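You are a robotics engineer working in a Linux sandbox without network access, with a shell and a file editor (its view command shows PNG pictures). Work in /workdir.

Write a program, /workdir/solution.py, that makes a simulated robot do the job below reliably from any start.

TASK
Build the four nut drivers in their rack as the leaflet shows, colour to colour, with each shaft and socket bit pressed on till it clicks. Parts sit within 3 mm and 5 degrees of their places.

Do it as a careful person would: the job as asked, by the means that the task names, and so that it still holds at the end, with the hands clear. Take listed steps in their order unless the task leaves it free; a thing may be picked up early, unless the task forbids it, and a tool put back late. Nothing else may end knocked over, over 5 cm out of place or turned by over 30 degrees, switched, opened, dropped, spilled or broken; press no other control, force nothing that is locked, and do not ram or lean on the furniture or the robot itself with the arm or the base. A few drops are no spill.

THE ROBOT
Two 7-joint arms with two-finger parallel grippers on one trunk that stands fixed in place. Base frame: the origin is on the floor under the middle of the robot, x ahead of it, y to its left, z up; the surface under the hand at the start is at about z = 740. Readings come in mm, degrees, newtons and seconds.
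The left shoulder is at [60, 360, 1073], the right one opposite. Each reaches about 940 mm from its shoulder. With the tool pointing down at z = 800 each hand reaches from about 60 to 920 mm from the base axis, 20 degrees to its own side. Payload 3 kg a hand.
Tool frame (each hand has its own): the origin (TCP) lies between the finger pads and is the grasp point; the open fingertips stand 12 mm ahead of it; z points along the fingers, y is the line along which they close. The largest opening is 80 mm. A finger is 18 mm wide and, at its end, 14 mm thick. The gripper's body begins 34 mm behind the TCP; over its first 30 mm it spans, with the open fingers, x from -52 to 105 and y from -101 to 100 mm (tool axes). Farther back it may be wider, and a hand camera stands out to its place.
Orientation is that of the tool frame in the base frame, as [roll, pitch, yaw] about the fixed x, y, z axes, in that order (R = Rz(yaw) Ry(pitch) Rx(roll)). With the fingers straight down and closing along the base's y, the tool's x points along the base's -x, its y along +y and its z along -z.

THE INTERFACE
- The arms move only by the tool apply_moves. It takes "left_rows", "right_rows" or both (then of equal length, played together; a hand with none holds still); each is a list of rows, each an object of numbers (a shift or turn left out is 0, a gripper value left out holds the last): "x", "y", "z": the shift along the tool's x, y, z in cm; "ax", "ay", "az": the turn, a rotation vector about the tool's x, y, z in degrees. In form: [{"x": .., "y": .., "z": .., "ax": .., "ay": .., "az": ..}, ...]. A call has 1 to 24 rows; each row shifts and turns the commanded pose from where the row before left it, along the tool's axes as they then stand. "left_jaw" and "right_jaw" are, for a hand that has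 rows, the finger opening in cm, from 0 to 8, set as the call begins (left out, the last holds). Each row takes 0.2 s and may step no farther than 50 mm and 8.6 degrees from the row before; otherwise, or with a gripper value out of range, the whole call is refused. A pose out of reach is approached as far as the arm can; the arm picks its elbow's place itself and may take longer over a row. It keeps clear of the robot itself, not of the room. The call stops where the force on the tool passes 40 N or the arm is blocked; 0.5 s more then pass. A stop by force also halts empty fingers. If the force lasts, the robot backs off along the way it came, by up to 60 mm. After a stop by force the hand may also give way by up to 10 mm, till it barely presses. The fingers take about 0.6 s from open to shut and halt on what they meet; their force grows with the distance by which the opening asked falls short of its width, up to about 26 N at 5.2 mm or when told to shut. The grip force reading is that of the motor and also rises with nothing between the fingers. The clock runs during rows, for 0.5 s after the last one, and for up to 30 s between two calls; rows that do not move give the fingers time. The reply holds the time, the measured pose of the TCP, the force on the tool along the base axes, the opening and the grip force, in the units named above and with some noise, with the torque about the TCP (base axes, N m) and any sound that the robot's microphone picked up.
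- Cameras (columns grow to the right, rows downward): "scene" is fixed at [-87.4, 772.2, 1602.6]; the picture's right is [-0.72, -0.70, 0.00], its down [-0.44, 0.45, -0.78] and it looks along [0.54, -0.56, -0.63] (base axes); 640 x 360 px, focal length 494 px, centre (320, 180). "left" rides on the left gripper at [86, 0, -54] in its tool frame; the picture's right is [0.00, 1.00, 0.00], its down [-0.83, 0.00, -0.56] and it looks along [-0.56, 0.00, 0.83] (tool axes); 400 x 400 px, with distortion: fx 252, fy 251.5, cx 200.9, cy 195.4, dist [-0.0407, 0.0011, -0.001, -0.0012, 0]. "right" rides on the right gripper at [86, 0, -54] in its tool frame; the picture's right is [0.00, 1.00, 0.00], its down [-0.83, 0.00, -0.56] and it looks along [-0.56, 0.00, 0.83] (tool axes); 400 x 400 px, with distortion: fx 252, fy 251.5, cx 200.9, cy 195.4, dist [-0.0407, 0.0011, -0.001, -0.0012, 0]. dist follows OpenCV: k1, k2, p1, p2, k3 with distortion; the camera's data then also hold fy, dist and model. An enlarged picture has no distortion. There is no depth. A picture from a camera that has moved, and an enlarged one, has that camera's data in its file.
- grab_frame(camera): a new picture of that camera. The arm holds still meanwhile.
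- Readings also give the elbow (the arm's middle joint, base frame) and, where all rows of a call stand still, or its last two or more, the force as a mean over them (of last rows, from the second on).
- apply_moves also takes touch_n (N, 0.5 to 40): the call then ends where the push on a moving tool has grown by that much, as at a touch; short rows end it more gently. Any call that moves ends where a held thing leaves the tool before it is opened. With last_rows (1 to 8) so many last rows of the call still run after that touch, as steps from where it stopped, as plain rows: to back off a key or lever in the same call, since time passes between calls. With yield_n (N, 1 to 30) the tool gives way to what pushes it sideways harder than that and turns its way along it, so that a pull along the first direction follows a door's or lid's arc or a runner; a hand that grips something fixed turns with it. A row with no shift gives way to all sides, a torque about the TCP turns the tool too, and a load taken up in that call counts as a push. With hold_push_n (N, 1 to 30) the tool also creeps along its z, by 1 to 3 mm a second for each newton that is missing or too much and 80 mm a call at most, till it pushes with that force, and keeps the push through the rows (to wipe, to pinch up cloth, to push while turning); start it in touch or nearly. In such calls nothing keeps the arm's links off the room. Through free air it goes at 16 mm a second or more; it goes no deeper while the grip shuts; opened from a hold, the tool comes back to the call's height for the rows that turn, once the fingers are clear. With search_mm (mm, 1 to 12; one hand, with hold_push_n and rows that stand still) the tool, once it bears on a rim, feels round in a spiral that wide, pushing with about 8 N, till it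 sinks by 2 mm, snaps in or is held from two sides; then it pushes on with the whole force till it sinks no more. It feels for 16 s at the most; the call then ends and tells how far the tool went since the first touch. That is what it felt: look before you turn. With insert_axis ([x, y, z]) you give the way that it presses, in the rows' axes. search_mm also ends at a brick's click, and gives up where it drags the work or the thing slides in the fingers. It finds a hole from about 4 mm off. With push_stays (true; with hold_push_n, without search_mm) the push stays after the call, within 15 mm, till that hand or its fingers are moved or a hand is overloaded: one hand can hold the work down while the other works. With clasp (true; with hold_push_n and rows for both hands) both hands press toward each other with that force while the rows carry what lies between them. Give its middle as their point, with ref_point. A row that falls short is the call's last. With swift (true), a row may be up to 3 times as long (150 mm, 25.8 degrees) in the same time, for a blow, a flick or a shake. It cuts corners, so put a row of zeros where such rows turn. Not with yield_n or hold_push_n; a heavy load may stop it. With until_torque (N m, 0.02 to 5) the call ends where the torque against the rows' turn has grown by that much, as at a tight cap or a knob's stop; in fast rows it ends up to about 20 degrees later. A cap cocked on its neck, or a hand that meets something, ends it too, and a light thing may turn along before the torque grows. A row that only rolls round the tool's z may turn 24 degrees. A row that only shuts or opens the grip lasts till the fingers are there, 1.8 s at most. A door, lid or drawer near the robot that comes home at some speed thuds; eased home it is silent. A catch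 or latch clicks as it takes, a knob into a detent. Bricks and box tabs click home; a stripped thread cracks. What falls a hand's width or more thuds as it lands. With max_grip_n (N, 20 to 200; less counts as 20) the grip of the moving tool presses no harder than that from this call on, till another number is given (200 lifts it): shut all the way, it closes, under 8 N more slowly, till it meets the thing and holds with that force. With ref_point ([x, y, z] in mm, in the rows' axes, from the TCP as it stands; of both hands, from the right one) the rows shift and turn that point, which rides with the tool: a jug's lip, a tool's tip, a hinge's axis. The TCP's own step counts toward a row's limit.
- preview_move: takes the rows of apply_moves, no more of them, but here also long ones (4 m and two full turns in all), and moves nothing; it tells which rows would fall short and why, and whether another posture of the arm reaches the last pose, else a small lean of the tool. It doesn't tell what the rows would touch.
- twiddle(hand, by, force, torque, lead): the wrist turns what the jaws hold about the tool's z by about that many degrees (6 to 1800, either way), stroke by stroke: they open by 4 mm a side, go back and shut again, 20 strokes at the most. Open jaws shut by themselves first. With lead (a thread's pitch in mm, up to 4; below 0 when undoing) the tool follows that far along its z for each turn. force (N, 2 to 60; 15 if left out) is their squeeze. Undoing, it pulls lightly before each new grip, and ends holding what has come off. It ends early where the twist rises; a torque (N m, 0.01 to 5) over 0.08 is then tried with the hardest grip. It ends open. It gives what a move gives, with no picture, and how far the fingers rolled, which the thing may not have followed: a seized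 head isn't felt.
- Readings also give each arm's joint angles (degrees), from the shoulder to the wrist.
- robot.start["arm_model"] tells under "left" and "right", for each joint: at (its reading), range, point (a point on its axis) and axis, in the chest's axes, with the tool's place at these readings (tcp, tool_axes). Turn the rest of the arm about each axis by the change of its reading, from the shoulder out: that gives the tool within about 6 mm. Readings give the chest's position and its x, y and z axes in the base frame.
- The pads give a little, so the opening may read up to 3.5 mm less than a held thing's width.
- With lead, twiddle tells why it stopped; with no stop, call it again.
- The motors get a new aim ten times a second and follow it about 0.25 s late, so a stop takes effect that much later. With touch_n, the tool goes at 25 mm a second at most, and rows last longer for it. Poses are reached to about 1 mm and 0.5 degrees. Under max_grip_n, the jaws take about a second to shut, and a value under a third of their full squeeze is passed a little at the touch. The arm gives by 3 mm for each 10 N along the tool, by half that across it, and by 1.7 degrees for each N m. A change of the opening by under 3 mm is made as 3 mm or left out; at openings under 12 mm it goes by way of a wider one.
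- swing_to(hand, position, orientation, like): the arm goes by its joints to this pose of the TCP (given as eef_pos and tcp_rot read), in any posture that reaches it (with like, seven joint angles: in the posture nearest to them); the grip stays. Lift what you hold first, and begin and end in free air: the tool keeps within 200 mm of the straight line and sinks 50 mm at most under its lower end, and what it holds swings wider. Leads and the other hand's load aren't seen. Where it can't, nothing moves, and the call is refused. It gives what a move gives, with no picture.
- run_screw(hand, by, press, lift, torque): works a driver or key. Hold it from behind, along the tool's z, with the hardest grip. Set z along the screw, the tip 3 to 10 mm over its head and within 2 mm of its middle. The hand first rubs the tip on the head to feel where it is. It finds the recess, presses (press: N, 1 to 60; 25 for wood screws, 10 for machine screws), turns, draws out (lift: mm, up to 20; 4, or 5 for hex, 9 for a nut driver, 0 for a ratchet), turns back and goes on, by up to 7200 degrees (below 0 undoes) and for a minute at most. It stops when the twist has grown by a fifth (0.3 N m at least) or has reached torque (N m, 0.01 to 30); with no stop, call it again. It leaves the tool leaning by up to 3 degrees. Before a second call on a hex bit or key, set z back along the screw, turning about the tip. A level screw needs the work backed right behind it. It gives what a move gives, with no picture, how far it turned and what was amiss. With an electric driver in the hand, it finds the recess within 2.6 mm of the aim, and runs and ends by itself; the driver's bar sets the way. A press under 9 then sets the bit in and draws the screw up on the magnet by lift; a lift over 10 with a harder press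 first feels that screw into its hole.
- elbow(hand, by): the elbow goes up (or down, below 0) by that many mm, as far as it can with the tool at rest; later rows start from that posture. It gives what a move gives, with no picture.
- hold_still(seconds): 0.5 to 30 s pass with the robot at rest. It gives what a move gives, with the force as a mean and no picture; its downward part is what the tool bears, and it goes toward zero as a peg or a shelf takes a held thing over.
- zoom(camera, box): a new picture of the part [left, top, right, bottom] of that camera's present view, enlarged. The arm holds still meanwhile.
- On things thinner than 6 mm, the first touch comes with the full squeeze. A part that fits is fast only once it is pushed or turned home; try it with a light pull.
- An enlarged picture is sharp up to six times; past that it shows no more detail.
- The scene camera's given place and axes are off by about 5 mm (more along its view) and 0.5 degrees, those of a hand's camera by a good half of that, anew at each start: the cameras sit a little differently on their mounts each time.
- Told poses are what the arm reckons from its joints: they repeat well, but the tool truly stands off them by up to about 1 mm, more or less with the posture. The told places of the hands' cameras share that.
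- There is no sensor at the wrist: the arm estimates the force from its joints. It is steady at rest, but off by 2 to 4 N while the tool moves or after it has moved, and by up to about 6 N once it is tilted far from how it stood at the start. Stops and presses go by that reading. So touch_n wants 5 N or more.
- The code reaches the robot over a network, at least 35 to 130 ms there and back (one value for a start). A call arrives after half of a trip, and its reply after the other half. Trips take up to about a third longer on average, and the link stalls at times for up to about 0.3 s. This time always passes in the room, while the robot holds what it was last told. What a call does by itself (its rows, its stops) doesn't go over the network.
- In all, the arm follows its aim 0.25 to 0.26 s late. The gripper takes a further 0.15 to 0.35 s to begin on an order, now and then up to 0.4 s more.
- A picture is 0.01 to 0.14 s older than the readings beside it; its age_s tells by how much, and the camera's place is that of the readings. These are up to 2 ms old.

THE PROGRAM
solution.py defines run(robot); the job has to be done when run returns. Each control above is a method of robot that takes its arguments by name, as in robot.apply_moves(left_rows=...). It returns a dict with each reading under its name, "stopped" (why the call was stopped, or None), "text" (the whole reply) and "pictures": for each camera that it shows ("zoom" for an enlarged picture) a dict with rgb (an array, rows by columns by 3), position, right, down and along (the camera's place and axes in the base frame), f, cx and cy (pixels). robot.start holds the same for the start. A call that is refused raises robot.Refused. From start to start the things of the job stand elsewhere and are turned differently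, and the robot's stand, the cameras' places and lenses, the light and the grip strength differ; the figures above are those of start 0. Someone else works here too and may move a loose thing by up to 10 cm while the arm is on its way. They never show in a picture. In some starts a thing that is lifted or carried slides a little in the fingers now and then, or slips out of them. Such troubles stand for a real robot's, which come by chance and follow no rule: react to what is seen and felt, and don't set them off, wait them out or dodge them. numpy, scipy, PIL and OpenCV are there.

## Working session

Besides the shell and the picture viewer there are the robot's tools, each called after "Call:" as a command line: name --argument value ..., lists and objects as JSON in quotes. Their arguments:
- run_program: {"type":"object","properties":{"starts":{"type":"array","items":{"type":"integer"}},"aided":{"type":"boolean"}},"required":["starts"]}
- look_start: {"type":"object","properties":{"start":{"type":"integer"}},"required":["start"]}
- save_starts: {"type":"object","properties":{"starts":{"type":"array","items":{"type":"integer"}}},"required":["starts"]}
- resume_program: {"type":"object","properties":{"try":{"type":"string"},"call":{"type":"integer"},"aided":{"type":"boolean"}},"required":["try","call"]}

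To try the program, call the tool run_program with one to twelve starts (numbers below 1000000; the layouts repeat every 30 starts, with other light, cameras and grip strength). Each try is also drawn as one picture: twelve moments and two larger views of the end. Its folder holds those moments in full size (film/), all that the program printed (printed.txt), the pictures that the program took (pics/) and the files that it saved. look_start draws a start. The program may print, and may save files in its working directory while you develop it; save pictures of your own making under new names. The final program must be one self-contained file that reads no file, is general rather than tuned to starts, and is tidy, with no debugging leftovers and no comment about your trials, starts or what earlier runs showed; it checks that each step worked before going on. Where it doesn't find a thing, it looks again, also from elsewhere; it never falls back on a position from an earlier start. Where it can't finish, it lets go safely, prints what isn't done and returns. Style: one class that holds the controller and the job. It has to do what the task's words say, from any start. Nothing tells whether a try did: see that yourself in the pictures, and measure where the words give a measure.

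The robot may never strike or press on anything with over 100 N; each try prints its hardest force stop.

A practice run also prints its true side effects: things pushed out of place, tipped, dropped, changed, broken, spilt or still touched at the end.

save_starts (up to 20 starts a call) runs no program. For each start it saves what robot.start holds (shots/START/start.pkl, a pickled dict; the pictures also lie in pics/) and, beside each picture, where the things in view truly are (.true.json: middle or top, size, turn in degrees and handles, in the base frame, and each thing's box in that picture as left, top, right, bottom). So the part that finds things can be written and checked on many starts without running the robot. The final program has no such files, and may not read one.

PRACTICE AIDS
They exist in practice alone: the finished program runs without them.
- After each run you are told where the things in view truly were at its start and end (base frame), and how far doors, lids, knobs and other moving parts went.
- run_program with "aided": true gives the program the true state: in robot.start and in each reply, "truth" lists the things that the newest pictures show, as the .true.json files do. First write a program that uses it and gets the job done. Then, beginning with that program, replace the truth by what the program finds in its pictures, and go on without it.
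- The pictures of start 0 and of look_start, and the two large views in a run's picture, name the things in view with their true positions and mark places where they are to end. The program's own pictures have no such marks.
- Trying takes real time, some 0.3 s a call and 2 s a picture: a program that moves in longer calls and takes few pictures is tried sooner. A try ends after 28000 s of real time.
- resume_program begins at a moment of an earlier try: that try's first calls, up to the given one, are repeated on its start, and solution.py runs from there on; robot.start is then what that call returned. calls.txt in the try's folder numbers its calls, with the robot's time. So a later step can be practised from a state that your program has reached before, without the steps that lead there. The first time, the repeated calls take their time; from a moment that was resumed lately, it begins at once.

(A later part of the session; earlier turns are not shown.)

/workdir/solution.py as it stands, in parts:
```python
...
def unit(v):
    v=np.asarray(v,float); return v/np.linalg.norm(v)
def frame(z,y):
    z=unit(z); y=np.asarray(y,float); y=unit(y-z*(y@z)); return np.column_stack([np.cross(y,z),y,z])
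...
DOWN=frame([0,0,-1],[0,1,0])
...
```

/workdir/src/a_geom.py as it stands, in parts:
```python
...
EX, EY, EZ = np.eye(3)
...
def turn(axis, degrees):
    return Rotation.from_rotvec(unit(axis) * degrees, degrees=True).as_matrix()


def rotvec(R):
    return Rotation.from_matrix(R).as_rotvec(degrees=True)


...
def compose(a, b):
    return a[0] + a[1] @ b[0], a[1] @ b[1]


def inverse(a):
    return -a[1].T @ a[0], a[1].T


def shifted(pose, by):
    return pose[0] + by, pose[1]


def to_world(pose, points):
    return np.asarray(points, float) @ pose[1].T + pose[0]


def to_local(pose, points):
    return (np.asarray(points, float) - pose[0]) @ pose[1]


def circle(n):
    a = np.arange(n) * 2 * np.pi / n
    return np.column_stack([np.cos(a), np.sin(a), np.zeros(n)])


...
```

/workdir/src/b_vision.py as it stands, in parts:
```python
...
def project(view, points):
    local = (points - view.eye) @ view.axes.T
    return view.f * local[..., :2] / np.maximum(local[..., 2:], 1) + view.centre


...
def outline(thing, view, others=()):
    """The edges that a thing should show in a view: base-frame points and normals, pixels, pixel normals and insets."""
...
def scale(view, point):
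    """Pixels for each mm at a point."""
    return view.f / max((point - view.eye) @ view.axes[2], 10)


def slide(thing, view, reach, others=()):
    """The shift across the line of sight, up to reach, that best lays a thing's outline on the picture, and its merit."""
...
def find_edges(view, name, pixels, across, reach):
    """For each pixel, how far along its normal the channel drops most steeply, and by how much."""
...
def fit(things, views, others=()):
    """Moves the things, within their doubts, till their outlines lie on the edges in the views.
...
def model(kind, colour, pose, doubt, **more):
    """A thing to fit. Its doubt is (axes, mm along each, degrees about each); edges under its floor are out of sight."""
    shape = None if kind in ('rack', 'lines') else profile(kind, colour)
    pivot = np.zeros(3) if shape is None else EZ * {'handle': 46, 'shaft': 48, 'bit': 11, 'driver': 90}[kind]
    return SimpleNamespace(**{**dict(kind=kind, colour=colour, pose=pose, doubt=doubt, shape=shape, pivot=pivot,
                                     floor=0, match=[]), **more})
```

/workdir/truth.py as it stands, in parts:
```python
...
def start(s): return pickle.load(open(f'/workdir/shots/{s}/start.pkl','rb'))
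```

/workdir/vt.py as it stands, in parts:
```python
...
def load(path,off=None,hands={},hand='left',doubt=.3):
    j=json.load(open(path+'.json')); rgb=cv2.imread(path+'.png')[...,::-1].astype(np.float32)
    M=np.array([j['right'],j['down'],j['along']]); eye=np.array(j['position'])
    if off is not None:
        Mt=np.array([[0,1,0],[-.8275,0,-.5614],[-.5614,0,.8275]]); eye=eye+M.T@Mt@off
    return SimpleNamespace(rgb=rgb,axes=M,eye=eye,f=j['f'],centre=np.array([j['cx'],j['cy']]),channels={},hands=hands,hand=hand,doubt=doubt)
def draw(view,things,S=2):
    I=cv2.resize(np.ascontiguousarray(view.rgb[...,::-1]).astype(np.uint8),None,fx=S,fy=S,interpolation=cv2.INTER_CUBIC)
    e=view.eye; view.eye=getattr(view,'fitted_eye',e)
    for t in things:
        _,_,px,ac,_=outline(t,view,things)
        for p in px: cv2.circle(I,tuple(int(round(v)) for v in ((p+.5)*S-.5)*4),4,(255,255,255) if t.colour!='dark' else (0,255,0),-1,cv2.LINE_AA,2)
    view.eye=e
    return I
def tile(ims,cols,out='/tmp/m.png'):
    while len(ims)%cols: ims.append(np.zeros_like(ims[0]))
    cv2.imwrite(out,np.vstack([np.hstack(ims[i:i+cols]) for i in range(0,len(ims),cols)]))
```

```bash
cd /workdir; cat > src/c_arm.py <<'E'


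# ---------------------------------------------------------------- arms and room

def arm_chain(start, hand):
    arm, chest = start['arm_model'][hand], np.array(start['chest position'], float)
    axes = np.array(start['chest axes'], float)
    tool = Rotation.from_matrix((np.array(arm['tool_axes']) @ axes).T).as_matrix()
    skews = np.array([np.cross(np.eye(3), a) for a in unit(np.array(arm['axis']) @ axes)])
    return SimpleNamespace(rest=np.radians(arm['at']), limits=np.radians(arm['range']), skews=skews,
                           points=np.array(arm['point']) @ axes + chest, axes=unit(np.array(arm['axis']) @ axes),
                           tool=(np.array(arm['tcp']) @ axes + chest, tool))


def forward(chain, q):
    """Tool positions and rotations, joint points and joint axes for rows of joint angles."""
    R, t, points, axes = np.tile(np.eye(3), (len(q), 1, 1)), np.zeros((len(q), 3)), [], []
    for angle, point, axis, K in zip((q - chain.rest).T[..., None, None], chain.points, chain.axes, chain.skews):
        points.append(R @ point + t)
        axes.append(R @ axis)
        R = R @ (np.eye(3) + np.sin(angle) * K + (1 - np.cos(angle)) * (K @ K))
        t = points[-1] - R @ point
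    return R @ chain.tool[0] + t, R @ chain.tool[1], np.stack(points, 1), np.stack(axes, 1)


def solve(chain, p, R, q, rounds=40):
    """Joint angles near q for rows of poses, and how many degrees they stay off their limits (-1: out of reach)."""
    for k in range(rounds):
        at, Rq, points, axes = forward(chain, q)
        error = np.hstack([(p - at) / 300, Rotation.from_matrix(R @ Rq.transpose(0, 2, 1)).as_rotvec()])
        J = np.concatenate([np.cross(axes, at[:, None] - points) / 300, axes], 2)
        pull = (chain.rest - q) * (.5 if k < rounds - 8 else 0)
        left = error - np.einsum('nji,nj->ni', J, pull)
        step = pull + (J @ np.linalg.solve(J.transpose(0, 2, 1) @ J + 1e-3 * np.eye(6), left[..., None]))[..., 0]
        step *= np.minimum(1, .4 / np.maximum(1e-9, abs(step).max(1, keepdims=True)))
        q = np.clip(q + step, *chain.limits.T)
    margin = np.degrees(np.minimum(q - chain.limits[:, 0], chain.limits[:, 1] - q)).min(1)
    return q, np.where(np.linalg.norm(error, axis=1) < .003, margin, -1)


def reach(chain, poses):
    """The best posture for each pose, and its margin."""
    p, R = (np.repeat(np.array(column), 3, 0) for column in zip(*poses))
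    q = np.tile(chain.rest, (len(p), 1))
    q[:, 6] = np.tile(chain.limits[6].mean() + np.radians([-105, 0, 105]), len(poses))
    q, margin = solve(chain, p, R, q)
    best = 3 * np.arange(len(poses)) + margin.reshape(-1, 3).argmax(1)
    return q[best], margin[best]
E
cat > src/d_base.py <<'E'


class Setback(Exception):
    """A step did not work out."""


class Builder:
    def __init__(self, robot):
        self.robot, self.now = robot, dict(robot.start)
        self.aim = {hand: self.pose(hand) for hand in SIDE}
        self.chain = {hand: arm_chain(robot.start, hand) for hand in SIDE}
        self.trim = {hand: np.zeros(3) for hand in SIDE}
        self.lens = {}
        for hand in SIDE:
            picture = robot.start['pictures'][hand]
            camera = np.array(picture['position']), np.column_stack([picture[k] for k in ('right', 'down', 'along')])
            self.lens[hand] = SimpleNamespace(mount=compose(inverse(self.pose(hand)), camera), f=picture['f'],
                                              centre=np.array([picture['cx'], picture['cy']]))
        self.sounds = ''

    # ------------------------------------------------------------ readings and plain moves

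    def pose(self, hand):
        return (np.array(self.now[hand + '_eef_pos'], float),
                Rotation.from_euler('xyz', self.now[hand + '_tcp_rot'], degrees=True).as_matrix())

    def width(self, hand):
        return self.now[hand + '_width']

    def joints(self, hand):
        return np.radians(self.now[hand + '_joint angles'])

    def play(self, hand, rows, **options):
        reply = self.robot.apply_moves(**{hand + '_rows': rows}, **options)
        self.now.update(reply)
        self.sounds += str(reply.get('heard') or '')
        return reply['stopped']

    def drive(self, hand, *poses, step=45., pause=0, **options):
        """Moves straight through the poses, step mm a row at most. Returns why it was stopped, or None."""
        rows, path = [], [self.aim[hand]]
        for p, R in poses:
            p0, R0 = path[-1]
            swing = rotvec(R0.T @ R)
            n = int(max(np.linalg.norm(p - p0) / step, np.linalg.norm(swing) / 8.5)) + 1
            for k in range(n):
                shift = path[-1][1].T @ (p - p0) / n / 10
                rows.append(dict(zip(('x', 'y', 'z', 'ax', 'ay', 'az'), map(float, (*shift, *swing / n)))))
                path.append((p0 + (p - p0) * (k + 1) / n, R0 @ Rotation.from_rotvec(swing * (k + 1) / n, degrees=True).as_matrix()))
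        rows += [{'x': 0.}] * pause
        stopped = None
        for i in range(0, len(rows), 24):
            stopped = stopped or self.play(hand, rows[i:i + 24], **options)
        (p, R), (at, Rat) = path[-1], self.pose(hand)
        # The rows count from the commanded pose, which the readings follow only loosely.
        if stopped or 'hold_push_n' in options or np.linalg.norm(at - p) > 3:
            self.aim[hand] = at, Rat
        else:
            gain = .3 + .4 * min(1, np.linalg.norm(p - path[0][0]) / 200)
            self.aim[hand] = p + gain * (at - p), R @ Rotation.from_rotvec(.25 * rotvec(R.T @ Rat), degrees=True).as_matrix()
        return stopped

    def settle(self, hand, pose, within=.35):
        """Goes to a nearby pose, again and again till the hand reads close to it."""
        for _ in range(6):
            if self.drive(hand, pose, step=20):
                return
            if np.linalg.norm(self.pose(hand)[0] - pose[0]) < within * 1.5:
                return

    def jaws(self, hand, opening):
        self.play(hand, [{'x': 0.}], **{hand + '_jaw': opening / 10})

    # ------------------------------------------------------------ cameras

    def view(self, hand, picture):
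        rgb, centre = picture['rgb'], np.array([picture['cx'], picture['cy']], float)
        if picture.get('dist') is not None:
            told, plain = (np.array([[picture['f'], 0, centre[0]], [0, fy, centre[1]], [0, 0, 1]])
                           for fy in (picture.get('fy', picture['f']), picture['f']))
            rgb = cv2.undistort(rgb, told, np.array(picture['dist'], float), None, plain)
        return SimpleNamespace(rgb=rgb.astype(np.float32), f=picture['f'], centre=centre, hand=hand, channels={}, doubt=.4,
                               eye=picture['position'] + self.pose(hand)[1] @ self.trim[hand],
                               axes=np.array([picture[k] for k in ('right', 'down', 'along')]),
                               hands={h: (self.pose(h), self.width(h)) for h in SIDE})

    def camera(self, hand, pose):
        """Where a hand's camera would be with the tool at a pose."""
        lens = self.lens[hand]
        eye, R = compose(pose, lens.mount)
        return SimpleNamespace(eye=eye, axes=R.T, f=lens.f, centre=lens.centre, hand=hand)

    def glance(self, hand):
        return self.view(hand, self.robot.grab_frame(camera=hand)['pictures'][hand])

    def close_up(self, hand, points, rim):
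        """An enlarged picture that holds the points with rim mm around them."""
        camera, points = self.camera(hand, self.pose(hand)), np.atleast_2d(points)
        pixels = project(camera, points)
        low, high = pixels.min(0), pixels.max(0)
        size = int(np.clip((high - low).max() + 2 * rim * scale(camera, points.mean(0)), 64, 400))
        left, top = np.clip((low + high - size) / 2, 0, 400 - size).astype(int).tolist()
        return self.view(hand, self.robot.zoom(camera=hand, box=[left, top, left + size, top + size])['pictures']['zoom'])

    def calibrate(self, hand):
        """Finds how the camera sits off its told place, from where it sees the hand's own black pads."""
        pose, pads, views = self.pose(hand), [], []
        for side in (-1, 1):
            lines = np.array([[(6.4, 9.7, 11.7), (8.7, 9, -5.3), EY], [(8.7, 7.8, -5.4), (-8.5, 7.8, -5.3), EY],
                              [(6.4, 9.6, 11.6), (6.4, 0, 11.6), EZ], [(-8.5, 7.8, -5.2), (-8.5, 0, -5.2), -EZ]])
            lines[:, :2, 1] += self.width(hand) / 2
            pad = model('lines', 'dark', pose, (pose[1], (4, 4, 4), (.01, .01, .01)), lines=lines * (1, side, 1))
            views.append(self.close_up(hand, to_world(pose, pad.lines[:, 0]), 7))
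            pad.pose = shifted(pose, slide(pad, views[-1], 6)[0])
            fit([pad], views[-1:])
            pads.append(pad)
        # Each pad gives a line of sight; the camera is where the two meet.
        spots = np.array([pad.lines[0, 1] for pad in pads])
        sights = unit([to_world(pad.pose, spot) - view.eye for pad, spot, view in zip(pads, spots, views)]) @ pose[1]
        across = np.eye(3) - sights[:, :, None] * sights[:, None]
        eye = np.linalg.solve(across.sum(0), np.einsum('nij,nj->i', across, spots))
        change = eye - to_local(pose, views[0].eye)
        good = min(pad.match[0] or 0 for pad in pads) > .5 and np.linalg.norm(change) < 9
        if good:
            self.trim[hand] += change
        return good
E
cat > dev.py <<'E'


# ======== development harness
import pickle, json, time, sys
np.set_printoptions(precision=2, suppress=True, linewidth=200)
class Tap:
    def __init__(s, robot):
        s.r = robot; s.Refused = robot.Refused; s.start = dict(robot.start); s.n = 0; s.truth = robot.start.get('truth')
        if 'arm_model' not in s.start:
            st = pickle.load(open('/workdir/shots/%d/start.pkl' % START, 'rb')); s.now = dict(s.start); s.start = st
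        else: s.now = None
    def __getattr__(s, k):
        f = getattr(s.r, k)
        def g(**kw):
            s.n += 1; r = f(**kw)
            if r.get('truth'): s.truth = r['truth']
            return r
        return g
class Dev(Builder):
    def __init__(s, robot):
        t = Tap(robot); super().__init__(t); s.nv = 0; s.loud = True
        if t.now: s.now.update(t.now); s.aim = {h: s.pose(h) for h in SIDE}
    def view(s, hand, picture):
        v = super().view(hand, picture); v.n = s.nv; s.nv += 1
        d = dict(vars(v)); d['rgb'] = v.rgb.astype(np.uint8); d['channels'] = {}
        pickle.dump(d, open('v%03d.pkl' % v.n, 'wb')); print('   view', v.n, hand)
        return v
    def say(s, h, tag=''):
        n = s.now; print(tag, '#%d' % s.robot.n, h, 't', n['t'], n[h + '_eef_pos'], n[h + '_tcp_rot'], 'F', n[h + '_contact_force'], 'T', n[h + '_torque'], 'w', n[h + '_width'], 'J', np.round(n[h + '_joint angles']).astype(int), s.sounds, n['stopped'] or '')
    def go(s, h, pose):
        c = s.chain[h]; q0 = s.joints(h); q, m = reach(c, [pose]); p0 = s.aim[h][0]
        n = int(max(np.linalg.norm(pose[0] - p0) / 40, np.degrees(abs(q - q0)).max() / 7)) + 1
        t = np.linspace(0, 1, n + 1)[1:, None]; R = forward(c, q0 + (q - q0) * t)[1]; R[-1] = pose[1]
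        s.drive(h, *zip(p0 + (pose[0] - p0) * t, R)); s.say(h, 'go %d' % m[0])
    def lookat(s, h, P, d, dist, yax):
        R = frame(d, yax) @ s.lens[h].mount[1].T
        s.go(h, (np.array(P, float) - unit(d) * dist - R @ s.lens[h].mount[0], R))
E
cat > x1.py <<'E'
START = 0
def run(robot):
    d = Dev(robot); A, B = 'right', 'left'
    d.go(B, (np.array([500, 200, 1050.]), DOWN)); d.jaws(B, 80)
    d.go(A, (np.array([450, -230, 1000.]), DOWN)); d.jaws(A, 80)
    for h in SIDE: print(h, d.calibrate(h), d.trim[h])
    R = frame((-.24, .97, 0), EZ); bit = model('bit', 'red', (np.array([504, -227, 755.]) - 12.5 * R[:, 2], R), (np.eye(3), (10, 10, 1), (20, 20, 20)))
    def grasp():
        a = unit(bit.pose[1][:, 2] * (1, 1, 0)); p = to_world(bit.pose, 1.3 * EZ); p[2] = 755.1 + 7.5
        return p, frame(-EZ, np.cross(-EZ, -a))
    d.jaws(A, 26); d.go(A, shifted(grasp(), 45 * EZ))
    v = d.close_up(A, to_world(bit.pose, [0 * EZ, 25 * EZ]), 14); bit.pose = shifted(bit.pose, slide(bit, v, 8)[0]); fit([bit], [v]); print(bit.pose[0], bit.pose[1][:, 2], bit.match)
    g = grasp(); d.settle(A, shifted(g, 8 * EZ)); print(d.drive(A, g, step=3, touch_n=8)); d.say(A); d.jaws(A, 0); d.say(A, 'shut')
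    rel = compose(inverse(d.pose(A)), bit.pose); print(rel)
    d.drive(A, shifted(g, 220 * EZ), step=30); d.say(A)
    HA = np.array([500, -20, 980.]), frame(EY, np.cross(EY, -EZ)); d.go(A, HA)
    bit.pose = compose(d.pose(A), rel); bit.doubt = (d.pose(A)[1], (2, .3, 2), (.5, 3, .5))
    HB = to_world(bit.pose, 25 * EZ), DOWN
    d.jaws(B, 26); d.go(B, shifted(HB, 45 * EZ))
    pts = to_world(bit.pose, [0 * EZ, 25 * EZ]); va, vb = d.close_up(A, pts, 12), d.close_up(B, pts, 12); va.doubt = 1.5
    bit.pose = shifted(bit.pose, slide(bit, vb, 5)[0]); fit([bit], [va, vb]); print(compose(inverse(d.pose(A)), bit.pose), bit.match, va.fitted_eye - va.eye, vb.fitted_eye - vb.eye)
    HB = to_world(bit.pose, 25 * EZ), DOWN
    d.settle(B, shifted(HB, 16 * EZ)); print(d.drive(B, HB, step=5, touch_n=8)); d.say(B); print(HB[0])
    d.close_up(A, pts, 25); d.close_up(B, pts, 25)
    d.jaws(B, 0); d.say(B, 'shut'); d.say(A); d.jaws(A, 30); d.say(A, 'open'); d.say(B)
    d.close_up(A, pts, 8)
    d.drive(A, shifted(HA, -30 * EY), step=15); d.close_up(A, pts, 8); d.close_up(B, pts, 8)
    d.drive(A, shifted(HA, -110 * EY + 20 * EZ)); d.close_up(A, pts, 8)
    d.go(B, (HB[0], turn(EZ, 90) @ DOWN)); d.close_up(A, to_world(d.pose(B), [(0, 0, 10), (0, 0, -40)]), 15)
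    d.go(B, HB); d.say(B)
    print(compose(inverse(d.pose(B)), bit.pose), d.trim)
E
cat > mk.sh <<'E'
#!/bin/bash
cd /workdir; cat src/*.py dev.py "$@" > solution.py; python -c "import ast;ast.parse(open('solution.py').read())"
E
chmod +x mk.sh; ./mk.sh x1.py
```

```text
(no output)
```

Call:
resume_program --try "runs/011_start0" --call 66

```text
start 0: the program crashed; ended at 75 s after 0 calls; force stops 0; side effects: none; picture: runs/012_start0/film.png
truly, at the start (base frame, mm): red driver handle middle [630.0, -245.0, 762.0], turned -90.0 degrees; yellow driver handle middle [630.0, 240.0, 762.0], turned -90.0 degrees; green driver handle middle [630.0, -180.0, 762.0], turned -90.0 degrees; blue driver handle middle [630.0, 305.0, 762.0], turned -90.0 degrees; red driver shaft middle [520.0, 190.0, 800.0], turned -90.0 degrees; red socket bit middle [504.0, -227.0, 755.0], turned 94.0 degrees; yellow driver shaft middle [520.0, 90.0, 800.0], turned -90.0 degrees; yellow socket bit middle [592.0, -312.0, 747.0], turned 107.0 degrees; green driver shaft middle [520.0, 240.0, 800.0], turned -90.0 degrees; green socket bit middle [695.0, -311.0, 748.0], turned 158.0 degrees; blue driver shaft middle [520.0, 140.0, 800.0], turned -90.0 degrees; blue socket bit middle [505.0, 42.0, 758.0], turned -104.0 degrees; driver board middle [600.0, 30.0, 762.0], turned -90.0 degrees; driver rack middle [645.0, 30.0, 772.0], turned -90.0 degrees; nut driver leaflet middle [902.0, 92.0, 873.0], turned -93.0 degrees
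truly, at the end (base frame, mm): red driver handle middle [644.0, 127.0, 808.0], turned 15.0 degrees; yellow driver handle middle [630.0, 240.0, 762.0], turned -90.0 degrees; green driver handle middle [630.0, -180.0, 762.0], turned -90.0 degrees; blue driver handle middle [630.0, 305.0, 762.0], turned -90.0 degrees; red driver shaft middle [644.0, 127.0, 870.0], turned -102.0 degrees; yellow driver shaft middle [520.0, 90.0, 800.0], turned -90.0 degrees; green driver shaft middle [520.0, 240.0, 800.0], turned -90.0 degrees; green socket bit middle [695.0, -311.0, 748.0], turned 158.0 degrees; blue driver shaft middle [520.0, 140.0, 800.0], turned -90.0 degrees; blue socket bit middle [505.0, 42.0, 758.0], turned -104.0 degrees; driver rack middle [645.0, 30.0, 772.0], turned -90.0 degrees; driver board middle [600.0, 30.0, 762.0], turned -90.0 degrees; nut driver leaflet middle [902.0, 92.0, 873.0], turned -93.0 degrees
Traceback (most recent call last):
  File "solution.py", line 539, in run
    d = Dev(robot); A, B = 'right', 'left'
  File "solution.py", line 520, in __init__
    t = Tap(robot); super().__init__(t); s.nv = 0; s.loud = True
                    ~~~~~~~~~~~~~~~~^^^
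  File "solution.py", line 388, in __init__
    picture = robot.start['pictures'][hand]
              ~~~~~~~~~~~~~~~~~~~~~~~^^^^^^
KeyError: 'left'
```

```bash
cd /workdir; sed -i "s/if 'arm_model' not in s.start:/if 'left' not in s.start.get('pictures', {}) or s.start['t'] > 0:/" dev.py; ./mk.sh x1.py
```

```text
(no output)
```

Call:
resume_program --try "runs/011_start0" --call 66

```text
start 0: the program ran to its end; ended at 126 s after 37 calls; force stops 0; side effects: nd tip0 is still touched; picture: runs/013_start0/film.png
truly, at the start (base frame, mm): red driver handle middle [630.0, -245.0, 762.0], turned -90.0 degrees; yellow driver handle middle [630.0, 240.0, 762.0], turned -90.0 degrees; green driver handle middle [630.0, -180.0, 762.0], turned -90.0 degrees; blue driver handle middle [630.0, 305.0, 762.0], turned -90.0 degrees; red driver shaft middle [520.0, 190.0, 800.0], turned -90.0 degrees; red socket bit middle [504.0, -227.0, 755.0], turned 94.0 degrees; yellow driver shaft middle [520.0, 90.0, 800.0], turned -90.0 degrees; yellow socket bit middle [592.0, -312.0, 747.0], turned 107.0 degrees; green driver shaft middle [520.0, 240.0, 800.0], turned -90.0 degrees; green socket bit middle [695.0, -311.0, 748.0], turned 158.0 degrees; blue driver shaft middle [520.0, 140.0, 800.0], turned -90.0 degrees; blue socket bit middle [505.0, 42.0, 758.0], turned -104.0 degrees; driver board middle [600.0, 30.0, 762.0], turned -90.0 degrees; driver rack middle [645.0, 30.0, 772.0], turned -90.0 degrees; nut driver leaflet middle [902.0, 92.0, 873.0], turned -93.0 degrees
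truly, at the end (base frame, mm): red driver handle middle [644.0, 127.0, 808.0], turned 15.0 degrees; yellow driver handle middle [630.0, 240.0, 762.0], turned -90.0 degrees; green driver handle middle [630.0, -180.0, 762.0], turned -90.0 degrees; blue driver handle middle [630.0, 305.0, 762.0], turned -90.0 degrees; red driver shaft middle [644.0, 127.0, 870.0], turned -102.0 degrees; red socket bit middle [499.0, -11.0, 992.0], turned -100.0 degrees; yellow driver shaft middle [520.0, 90.0, 800.0], turned -90.0 degrees; yellow socket bit middle [592.0, -312.0, 747.0], turned 107.0 degrees; green driver shaft middle [520.0, 240.0, 800.0], turned -90.0 degrees; green socket bit middle [695.0, -311.0, 748.0], turned 158.0 degrees; blue driver shaft middle [520.0, 140.0, 800.0], turned -90.0 degrees; blue socket bit middle [505.0, 42.0, 758.0], turned -104.0 degrees; driver board middle [600.0, 30.0, 762.0], turned -90.0 degrees; driver rack middle [645.0, 30.0, 772.0], turned -90.0 degrees; nut driver leaflet middle [902.0, 92.0, 873.0], turned -93.0 degrees
8 -61]  
shut #14 right t 92.3 [507.6, -237.7, 762.9] [-179.8, 0.0, -76.3] F [-0.2, -1.9, -0.2] T [0.07, 0.0, -0.04] w 11.0 J [-15  28  23 140 -38  17 -60]  
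(array([ 1.01, -0.22,  6.86]), array([[ 0.  , -0.02, -1.  ],
       [ 1.  , -0.  ,  0.01],
       [-0.  , -1.  ,  0.02]]))
 #15 right t 94.5 [507.2, -237.9, 983.1] [179.9, -0.1, -76.2] F [0.1, -0.8, -0.9] T [0.08, 0.05, 0.0] w 11.0 J [-30 -10  45 141  10  47 -96]  
go 38 #16 right t 97.8 [500.4, -20.5, 978.9] [-56.0, 90.0, 34.0] F [-2.5, 0.0, -0.7] T [0.01, -0.02, -0.32] w 11.0 J [ -30   24   51  135   97   66 -155]  
go 59 #18 left t 101.2 [499.1, -13.2, 1049.3] [179.8, -0.2, -180.0] F [0.7, 0.8, 0.5] T [-0.15, 0.05, 0.02] w 25.5 J [ 24   6  17 114  -2  60  42]  
   view 5 right
   view 6 left
(array([ 1.37, -0.48,  9.  ]), array([[ 0.01, -0.  , -1.  ],
       [ 1.  ,  0.  ,  0.01],
       [ 0.  , -1.  ,  0.  ]])) [0.37920742864820944, 0.7564780190644246] [-0.94  0.14 -0.17] [ 0.03 -0.02 -0.  ]
None
 #22 left t 103.7 [500.2, -11.0, 1002.5] [180.0, -0.2, 179.9] F [-0.1, 0.3, 1.1] T [-0.07, -0.1, 0.13] w 25.5 J [ 24   9  17 118  -3  54  42]  
[ 500.11  -11.07 1002.93]
   view 7 right
   view 8 left
shut #25 left t 105.0 [500.2, -10.9, 1002.6] [180.0, -0.2, 179.9] F [-0.2, -0.3, 1.1] T [0.01, -0.09, 0.08] w 11.7 J [ 24   9  17 118  -3  54  42]  
 #25 right t 105.0 [499.8, -19.9, 979.6] [144.8, 90.0, -125.0] F [-1.6, 1.5, -1.4] T [0.09, 0.06, -0.23] w 11.0 J [ -30   24   51  135   97   66 -155]  
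open #26 right t 106.1 [499.9, -19.9, 979.6] [144.6, 90.0, -125.2] F [-1.6, 1.5, -0.8] T [0.07, 0.07, -0.24] w 30.1 J [ -30   24   51  135   97   66 -155]  
 #26 left t 106.1 [500.1, -10.9, 1002.4] [180.0, -0.2, 179.9] F [0.2, -0.2, 0.8] T [0.02, -0.06, 0.13] w 11.7 J [ 24   9  17 118  -3  54  42]  
   view 9 right
   view 10 right
   view 11 left
   view 12 right
go -1 #34 left t 117.1 [499.9, -10.8, 1002.9] [179.9, -0.2, -89.9] F [0.7, -0.1, 0.5] T [0.0, 0.01, 0.1] w 11.7 J [ -28   28   74  116  -31   60 -209]  
   view 13 right
go 56 #37 left t 125.6 [500.0, -10.9, 1002.6] [-179.9, 0.0, 179.9] F [0.8, -0.8, 0.5] T [0.0, 0.06, 0.03] w 11.7 J [  9  10  32 118  -7  54  45]  
 #37 left t 125.6 [500.0, -10.9, 1002.6] [-179.9, 0.0, 179.9] F [0.8, -0.8, 0.5] T [0.0, 0.06, 0.03] w 11.7 J [  9  10  32 118  -7  54  45]  
(array([-0.25, -0.16, 24.67]), array([[ 1.  , -0.01,  0.01],
       [-0.01, -1.  , -0.  ],
       [ 0.01,  0.  , -1.  ]])) {'left': array([ 1.87, -0.41, -0.91]), 'right': array([ 1.45, -0.25, -2.95])}
```

```bash
cd /workdir; cat >> vt.py <<'E'
import pickle,glob
def V(run,n):
    d=pickle.load(open(glob.glob('/workdir/runs/%03d_*/v%03d.pkl'%(run,n))[0],'rb')); d['rgb']=d['rgb'].astype(np.float32); return SimpleNamespace(**d)
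def label(I,t):
    cv2.putText(I,str(t),(4,16),0,.55,(0,0,0),3); cv2.putText(I,str(t),(4,16),0,.55,(255,255,255),1); return I
if __name__=='__main__':
    import sys
    run=int(sys.argv[1]); cols=int(sys.argv[2]); ns=[]
    for a in sys.argv[3:]:
        ns+=list(range(int(a.split('-')[0]),int(a.split('-')[-1])+1))
    tile([label(np.ascontiguousarray(V(run,n).rgb[...,::-1]).astype(np.uint8),'%d %s'%(n,V(run,n).hand)) for n in ns],cols)
E
head -20 runs/013_start0/printed.txt | cut -c1-200; python vt.py 13 5 0-13
```

```text
go 38 #1 left t 76.8 [501.0, 200.1, 1049.3] [-179.7, 0.0, 179.7] F [0.8, 1.3, -0.2] T [-0.1, -0.01, 0.11] w 25.3 J [ 14 -12   5 136   2  56  18]  
go 24 #3 right t 81.3 [448.9, -229.9, 1001.1] [-179.7, 0.1, 179.6] F [0.4, -0.8, 0.7] T [0.06, 0.09, -0.01] w 44.4 J [-17 -22  36 149  16  50   7]  
   view 0 left
   view 1 left
left True [ 1.87 -0.41 -0.91]
   view 2 right
   view 3 right
right True [ 1.45 -0.25 -2.95]
go 30 #10 right t 88.9 [506.0, -238.2, 806.5] [179.7, -0.2, -76.1] F [-1.7, -0.5, 1.0] T [0.0, -0.14, 0.01] w 26.4 J [-21  21  32 142 -30  22 -67]  
   view 4 right
[ 508.08 -238.63  756.04] [-0.24  0.97 -0.02] [0.9258224246664227]
None
 #13 right t 91.2 [507.5, -237.9, 763.0] [-179.8, 0.0, -76.2] F [0.4, -1.2, 1.4] T [0.05, 0.12, -0.06] w 26.4 J [-15  28  23 140 -38  18 -61]  
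shut #14 right t 92.3 [507.6, -237.7, 762.9] [-179.8, 0.0, -76.3] F [-0.2, -1.9, -0.2] T [0.07, 0.0, -0.04] w 11.0 J [-15  28  23 140 -38  17 -60]  
(array([ 1.01, -0.22,  6.86]), array([[ 0.  , -0.02, -1.  ],
       [ 1.  , -0.  ,  0.01],
       [-0.  , -1.  ,  0.02]]))
 #15 right t 94.5 [507.2, -237.9, 983.1] [179.9, -0.1, -76.2] F [0.1, -0.8, -0.9] T [0.08, 0.05, 0.0] w 11.0 J [-30 -10  45 141  10  47 -96]  
go 38 #16 right t 97.8 [500.4, -20.5, 978.9] [-56.0, 90.0, 34.0] F [-2.5, 0.0, -0.7] T [0.01, -0.02, -0.32] w 11.0 J [ -30   24   51  135   97   66 -155]  
go 59 #18 left t 101.2 [499.1, -13.2, 1049.3] [179.8, -0.2, -180.0] F [0.7, 0.8, 0.5] T [-0.15, 0.05, 0.02] w 25.5 J [ 24   6  17 114  -2  60  42]  
```

View /tmp/m.png

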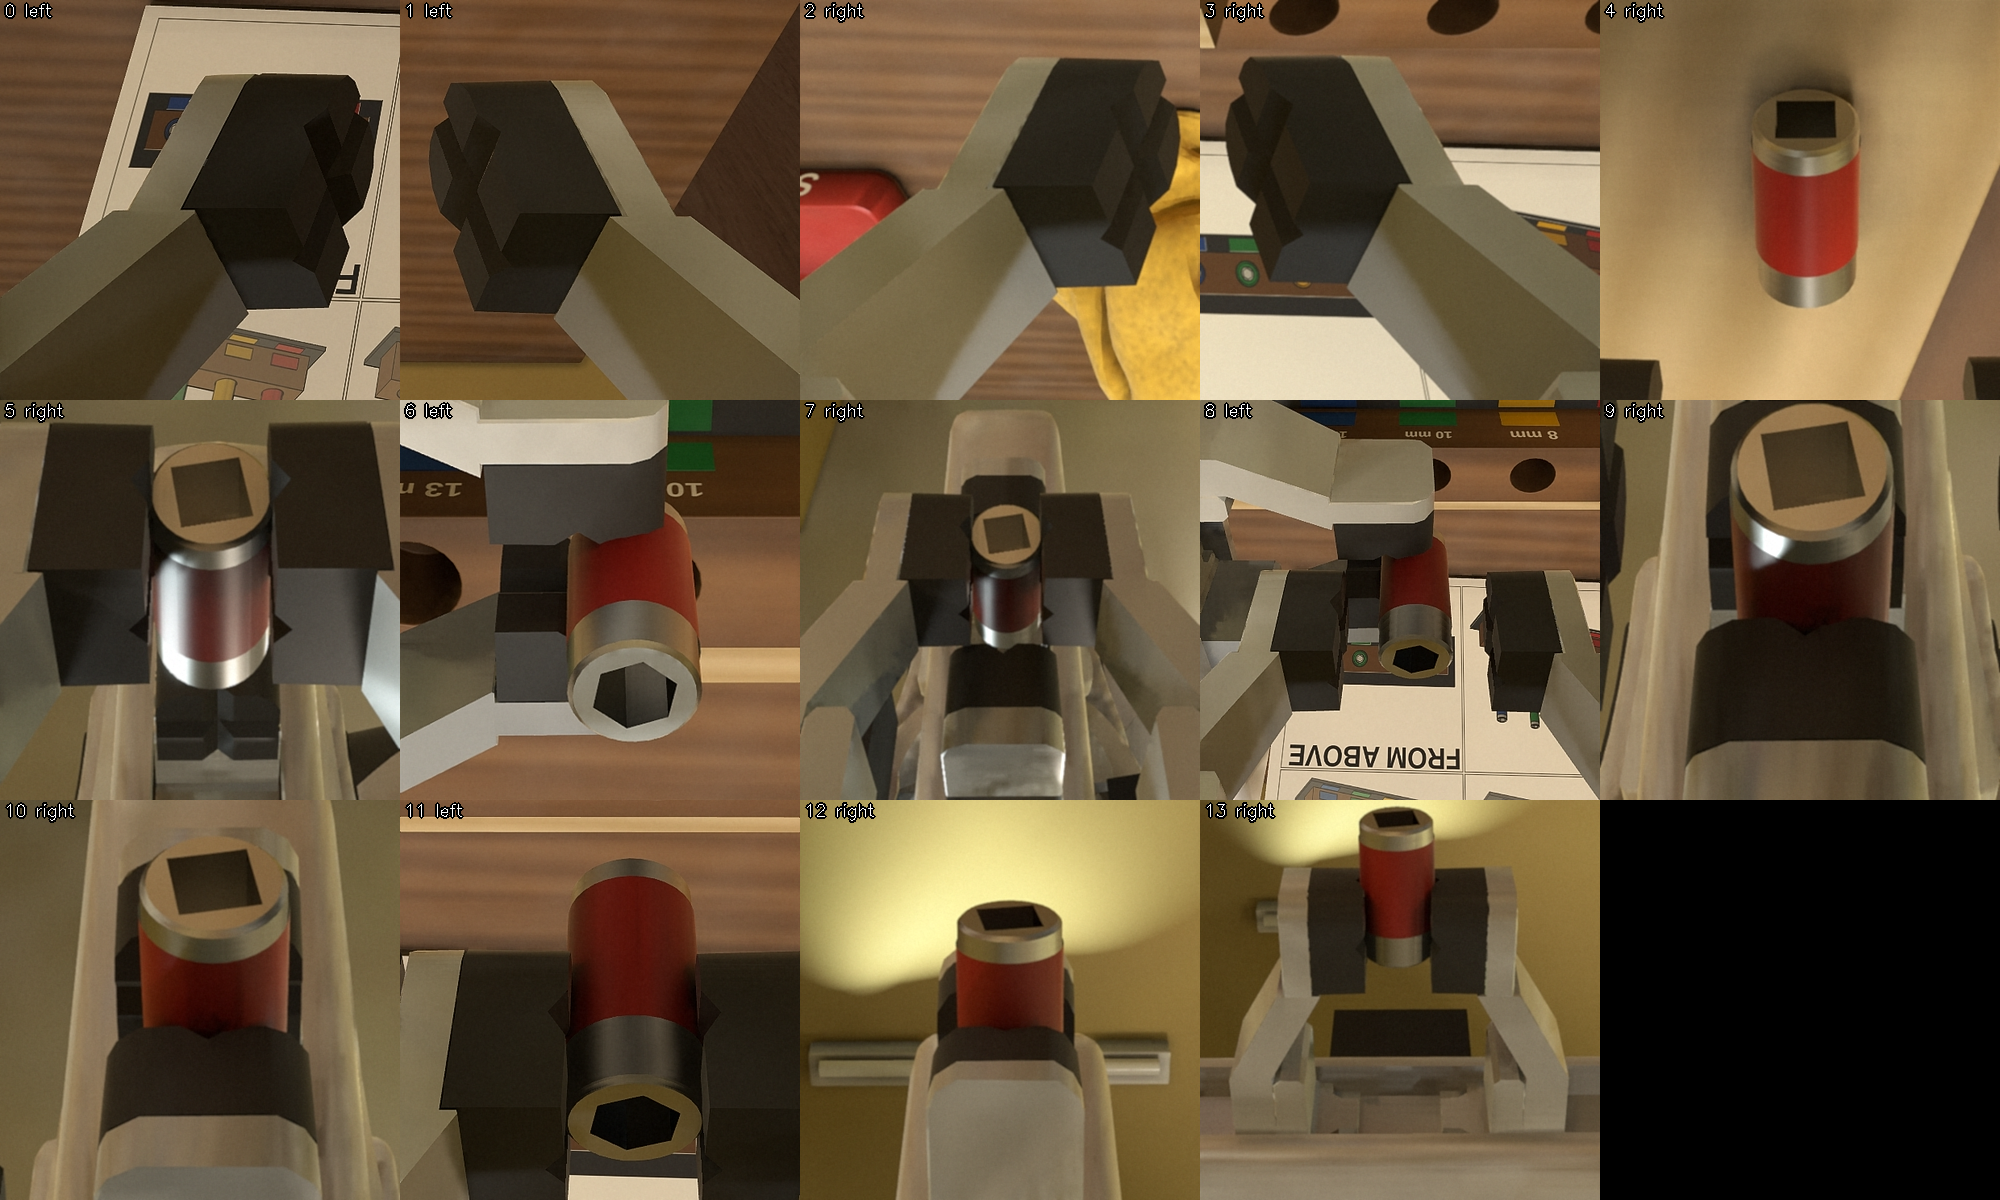

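```bash
cd /workdir; tail -2 runs/013_start0/calls.txt; cat >> src/b_vision.py <<'E'


def socket_match(bit, view, corners, height, apothem, spins):
    """How well a dark regular hole in one end face of a bit shows at each spin, give or take a small shift."""
    merits = []
    for spin in spins:
        out = circle(corners) @ turn(EZ, spin).T
        half = np.cross(EZ, out) * apothem * np.tan(np.pi / corners)
        middle = apothem * out + height * EZ
        hole = model('lines', 'dark', bit.pose, None, lines=np.stack([middle - half, middle + half, out], 1))
        shift, _ = slide(hole, view, 1.5)
        hole.pose = shifted(hole.pose, shift)
        _, _, pixels, across, _ = outline(hole, view)
        if len(pixels) < 10 * corners:
            return np.zeros(len(spins))
        offset, drop = find_edges(view, 'dark', pixels, across, 4)
        merits.append(np.mean(np.clip(drop / .2, 0, 1) * np.exp(-.5 * (offset / (.12 * scale(view, bit.pose[0]))) ** 2)))
    return np.array(merits)
E
cat > t3.py <<'E'
from vt import *
ims=[]
for n in (9,10,12,13):
    v=V(13,n); pose=v.hands['left'][0]
    bit=model('bit','red',compose(pose,(np.array([0,0,24.7]),frame(-EZ,EY))),(pose[1],(2,.5,2),(.5,3,.5)))
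    d,m=slide(bit,v,3); bit.pose=shifted(bit.pose,d); v.doubt=1.5; fit([bit],[v]); print(n,bit.match,compose(inverse(pose),bit.pose)[0]); ims.append(draw(v,[bit]))
    v.eye=v.fitted_eye; t=time.time()
    for a in (3.2,3.3,3.4):
        m=socket_match(bit,v,4,0,a,np.arange(0,90,3)); print(a,m.argmax()*3,m.max())
    print(m,time.time()-t)
    m=socket_match(bit,v,6,0,3.6,np.arange(0,60,3)); print('hex',m.max())
tile(ims,2)
E
python t3.py
```

```text
102 122.7 s apply_moves
103 125.6 s apply_moves
9 [0.39182184651171625] [-1.01 -0.44 24.53]
3.2 75 0.3975910472605618
3.3 81 0.7389576253199397
3.4 81 0.9360935475532074
[0.36 0.28 0.27 0.22 0.22 0.2  0.17 0.17 0.18 0.14 0.15 0.16 0.11 0.15 0.16 0.13 0.17 0.17 0.22 0.19 0.25 0.22 0.25 0.31 0.43 0.63 0.81 0.94 0.74 0.51] 0.10240936279296875
hex 0.33511224816358587
10 [0.908075948396782] [-1.16 -0.93 24.72]
3.2 81 0.574947962268544
3.3 81 0.7638254068448186
3.4 81 0.7542041462467395
[0.38 0.3  0.3  0.27 0.23 0.22 0.19 0.15 0.16 0.13 0.14 0.12 0.12 0.15 0.18 0.18 0.18 0.18 0.2  0.23 0.25 0.26 0.29 0.37 0.49 0.65 0.74 0.75 0.69 0.51] 0.1121523380279541
hex 0.35641663597724643
12 [0.8963958420959529] [-1.18 -0.63 23.55]
3.2 78 0.7407076300053973
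3.3 84 0.7974643381775766
3.4 81 0.8888625038703978
[0.48 0.39 0.37 0.31 0.28 0.25 0.25 0.22 0.22 0.21 0.2  0.22 0.21 0.23 0.23 0.26 0.27 0.29 0.31 0.34 0.38 0.42 0.47 0.53 0.62 0.74 0.62 0.89 0.77 0.61] 0.10643982887268066
hex 0.4872974866536221
13 [0.8300749864023942] [ 0.44 -2.39 23.55]
3.2 78 0.5391879882327316
3.3 78 0.6458341777362829
3.4 78 0.575346544626489
[0.37 0.36 0.31 0.28 0.27 0.25 0.23 0.22 0.19 0.29 0.28 0.29 0.28 0.19 0.19 0.23 0.24 0.26 0.26 0.27 0.31 0.33 0.33 0.35 0.41 0.5  0.58 0.55 0.47 0.4 ] 0.09293341636657715
hex 0.35513016763977384
```

View /tmp/m.png

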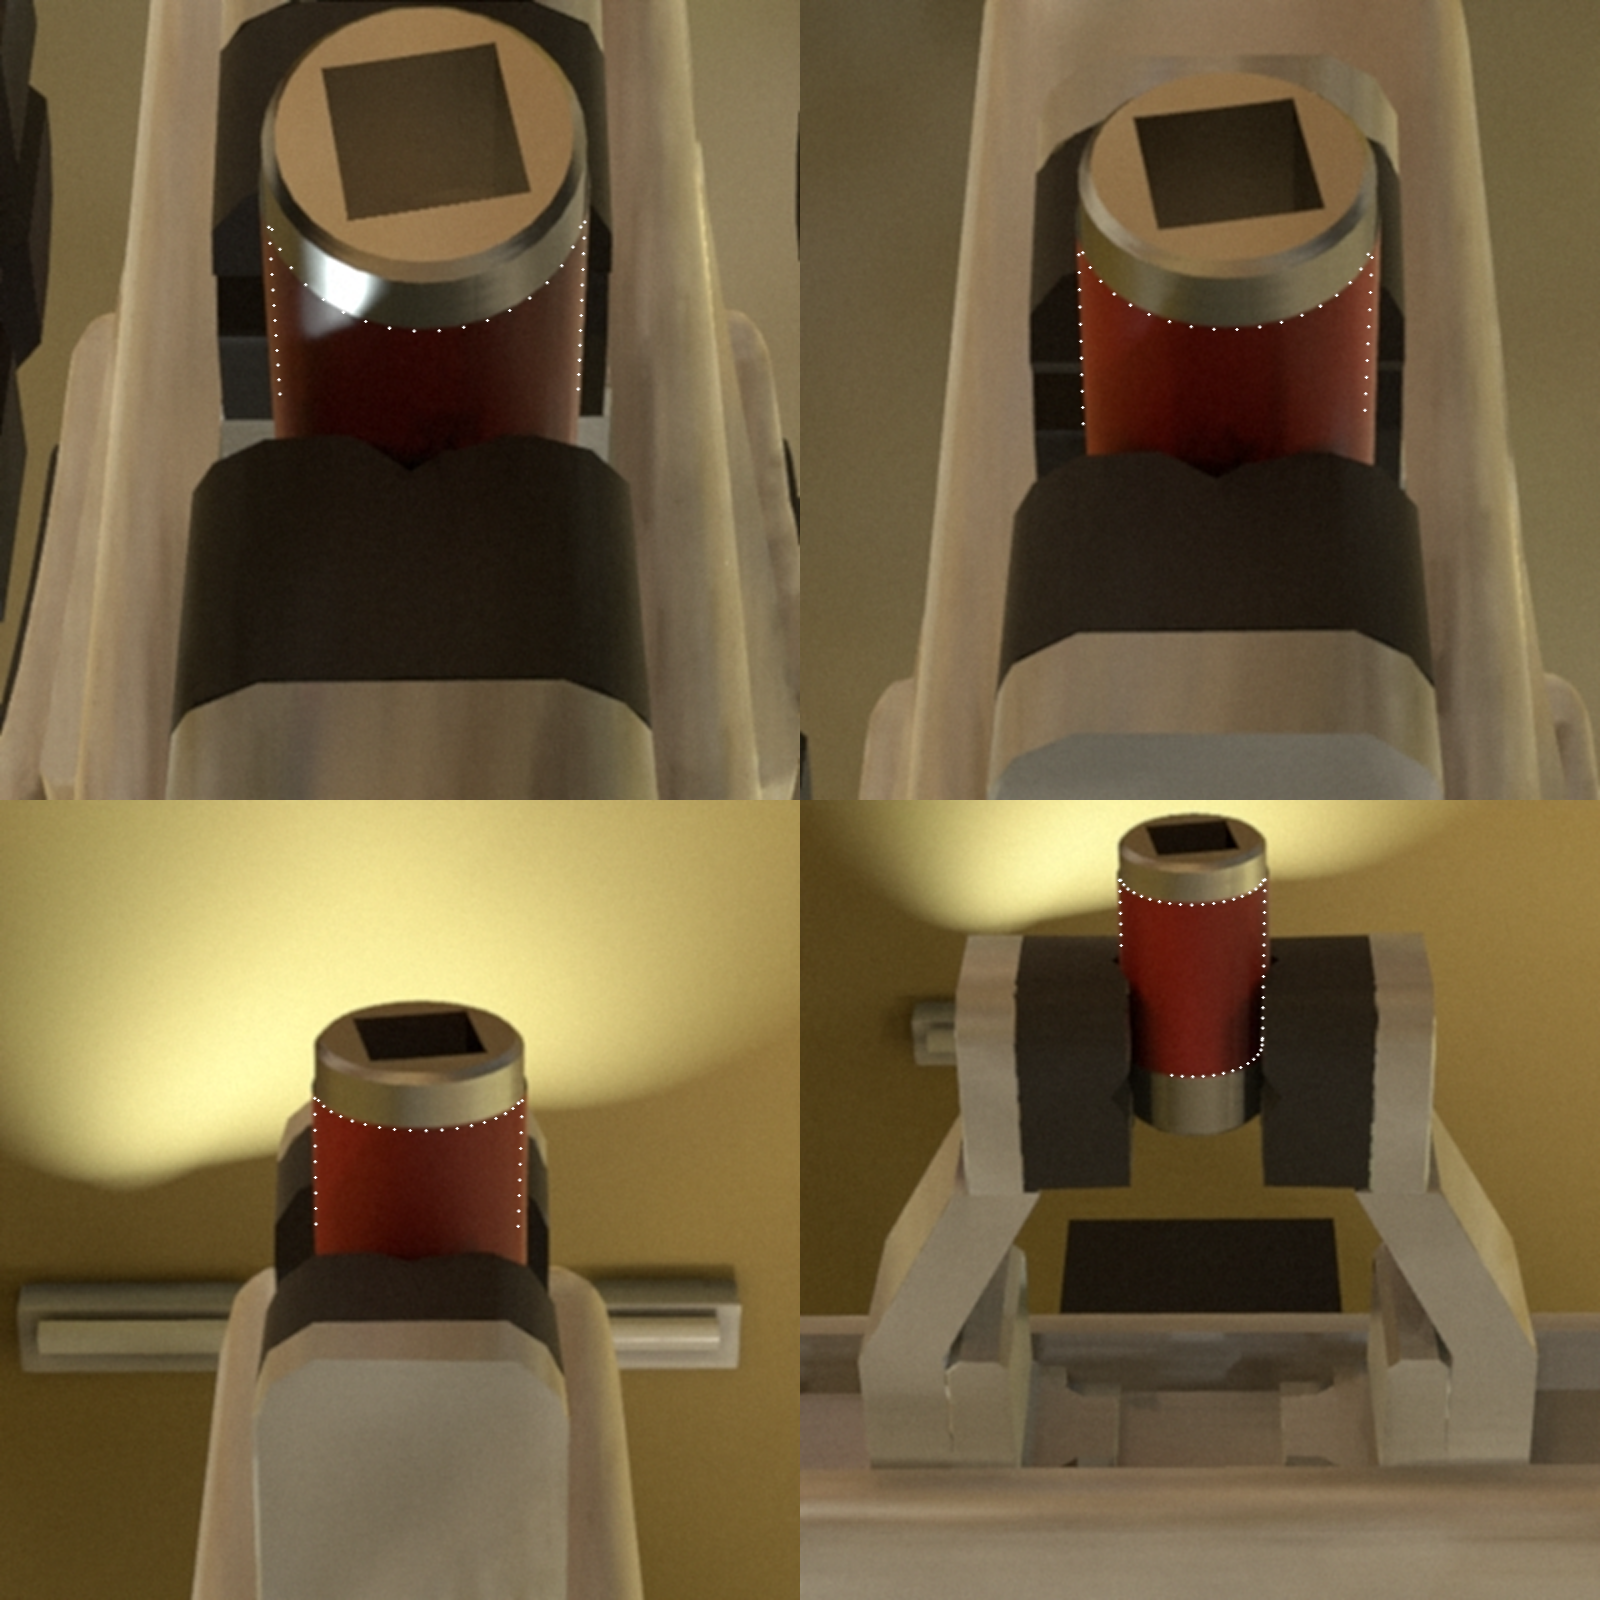

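```bash
cd /workdir; cat > x2.py <<'E'
START = 0
def run(robot):
    d = Dev(robot); A, B = 'right', 'left'; d.trim = {'left': np.array([1.87, -0.41, -0.91]), 'right': np.array([1.45, -0.25, -2.95])}
    rel = np.array([-.8, 0, 24.7]), frame(-EZ, EY) @ turn(EZ, -9)
    drv = model('driver', 'red', (np.array([644, 127, 762.]), np.eye(3)), (np.eye(3), (4, 4, 1), (2, 2, .1)), floor=797)
    d.go(A, (np.array([500, -200, 1020.]), DOWN)); d.jaws(A, 80)
    d.go(B, (np.array([644, 127, 1000.]), DOWN)); d.go(B, (np.array([644, 127, 950.]), DOWN))
    d.lookat(A, (644, 127, 900), (.5, .8, -.3), 270, (-.8, .5, 0))
    def look():
        pose = d.pose(B); bit = model('bit', 'red', compose(pose, rel), (pose[1], (2, .5, 2), (.5, 3, .5)))
        pts = np.vstack([to_world(bit.pose, [25 * EZ]), to_world(drv.pose, [80 * EZ])])
        vb, va = d.close_up(B, pts, 12), d.close_up(A, pts, 8); va.doubt = 2
        sh, m = slide(bit, va, 6); va.eye = va.eye - sh
        fit([bit, drv], [vb, va]); r = compose(inverse(pose), bit.pose)
        print('look', r[0], r[1][:, 2], to_world(drv.pose, 156 * EZ), drv.pose[1][:, 2], bit.match, drv.match, sh, va.fitted_eye - va.eye, vb.fitted_eye - vb.eye)
        print([(t['name'], t['centre'], t['yaw'], t['tilt']) for t in d.robot.truth if t['name'].startswith('red')])
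        return r
    rel = look()
    for err in (42, 20, 8):
        yaw = [t['yaw'] for t in d.robot.truth if t['name'] == 'red driver shaft'][0]
        spin = (yaw + err + 45) % 90 - 45
        top = to_world(drv.pose, 156 * EZ)
        at = lambda h, s=spin: compose((top + h * EZ, turn(EZ, s)), inverse(rel))
        d.drive(B, at(4)); d.settle(B, at(3)); d.say(B, 'err %d top %.1f' % (err, at(0)[0][2]))
        d.drive(B, at(-6), step=1, touch_n=6); d.say(B, 'touch')
        d.drive(B, pause=5, hold_push_n=6); d.say(B, 'hold'); look()
        if err == 42:
            for k in range(1, 6):
                d.drive(B, (d.aim[B][0], turn(EZ, 10) @ d.aim[B][1]), pause=3, hold_push_n=6); d.say(B, 'turn')
            look()
        d.drive(B, shifted(d.aim[B], 14 * EZ), step=5); d.say(B, 'up'); rel = look()
    print(d.now['text'])
E
./mk.sh x2.py
```

```text
(no output)
```

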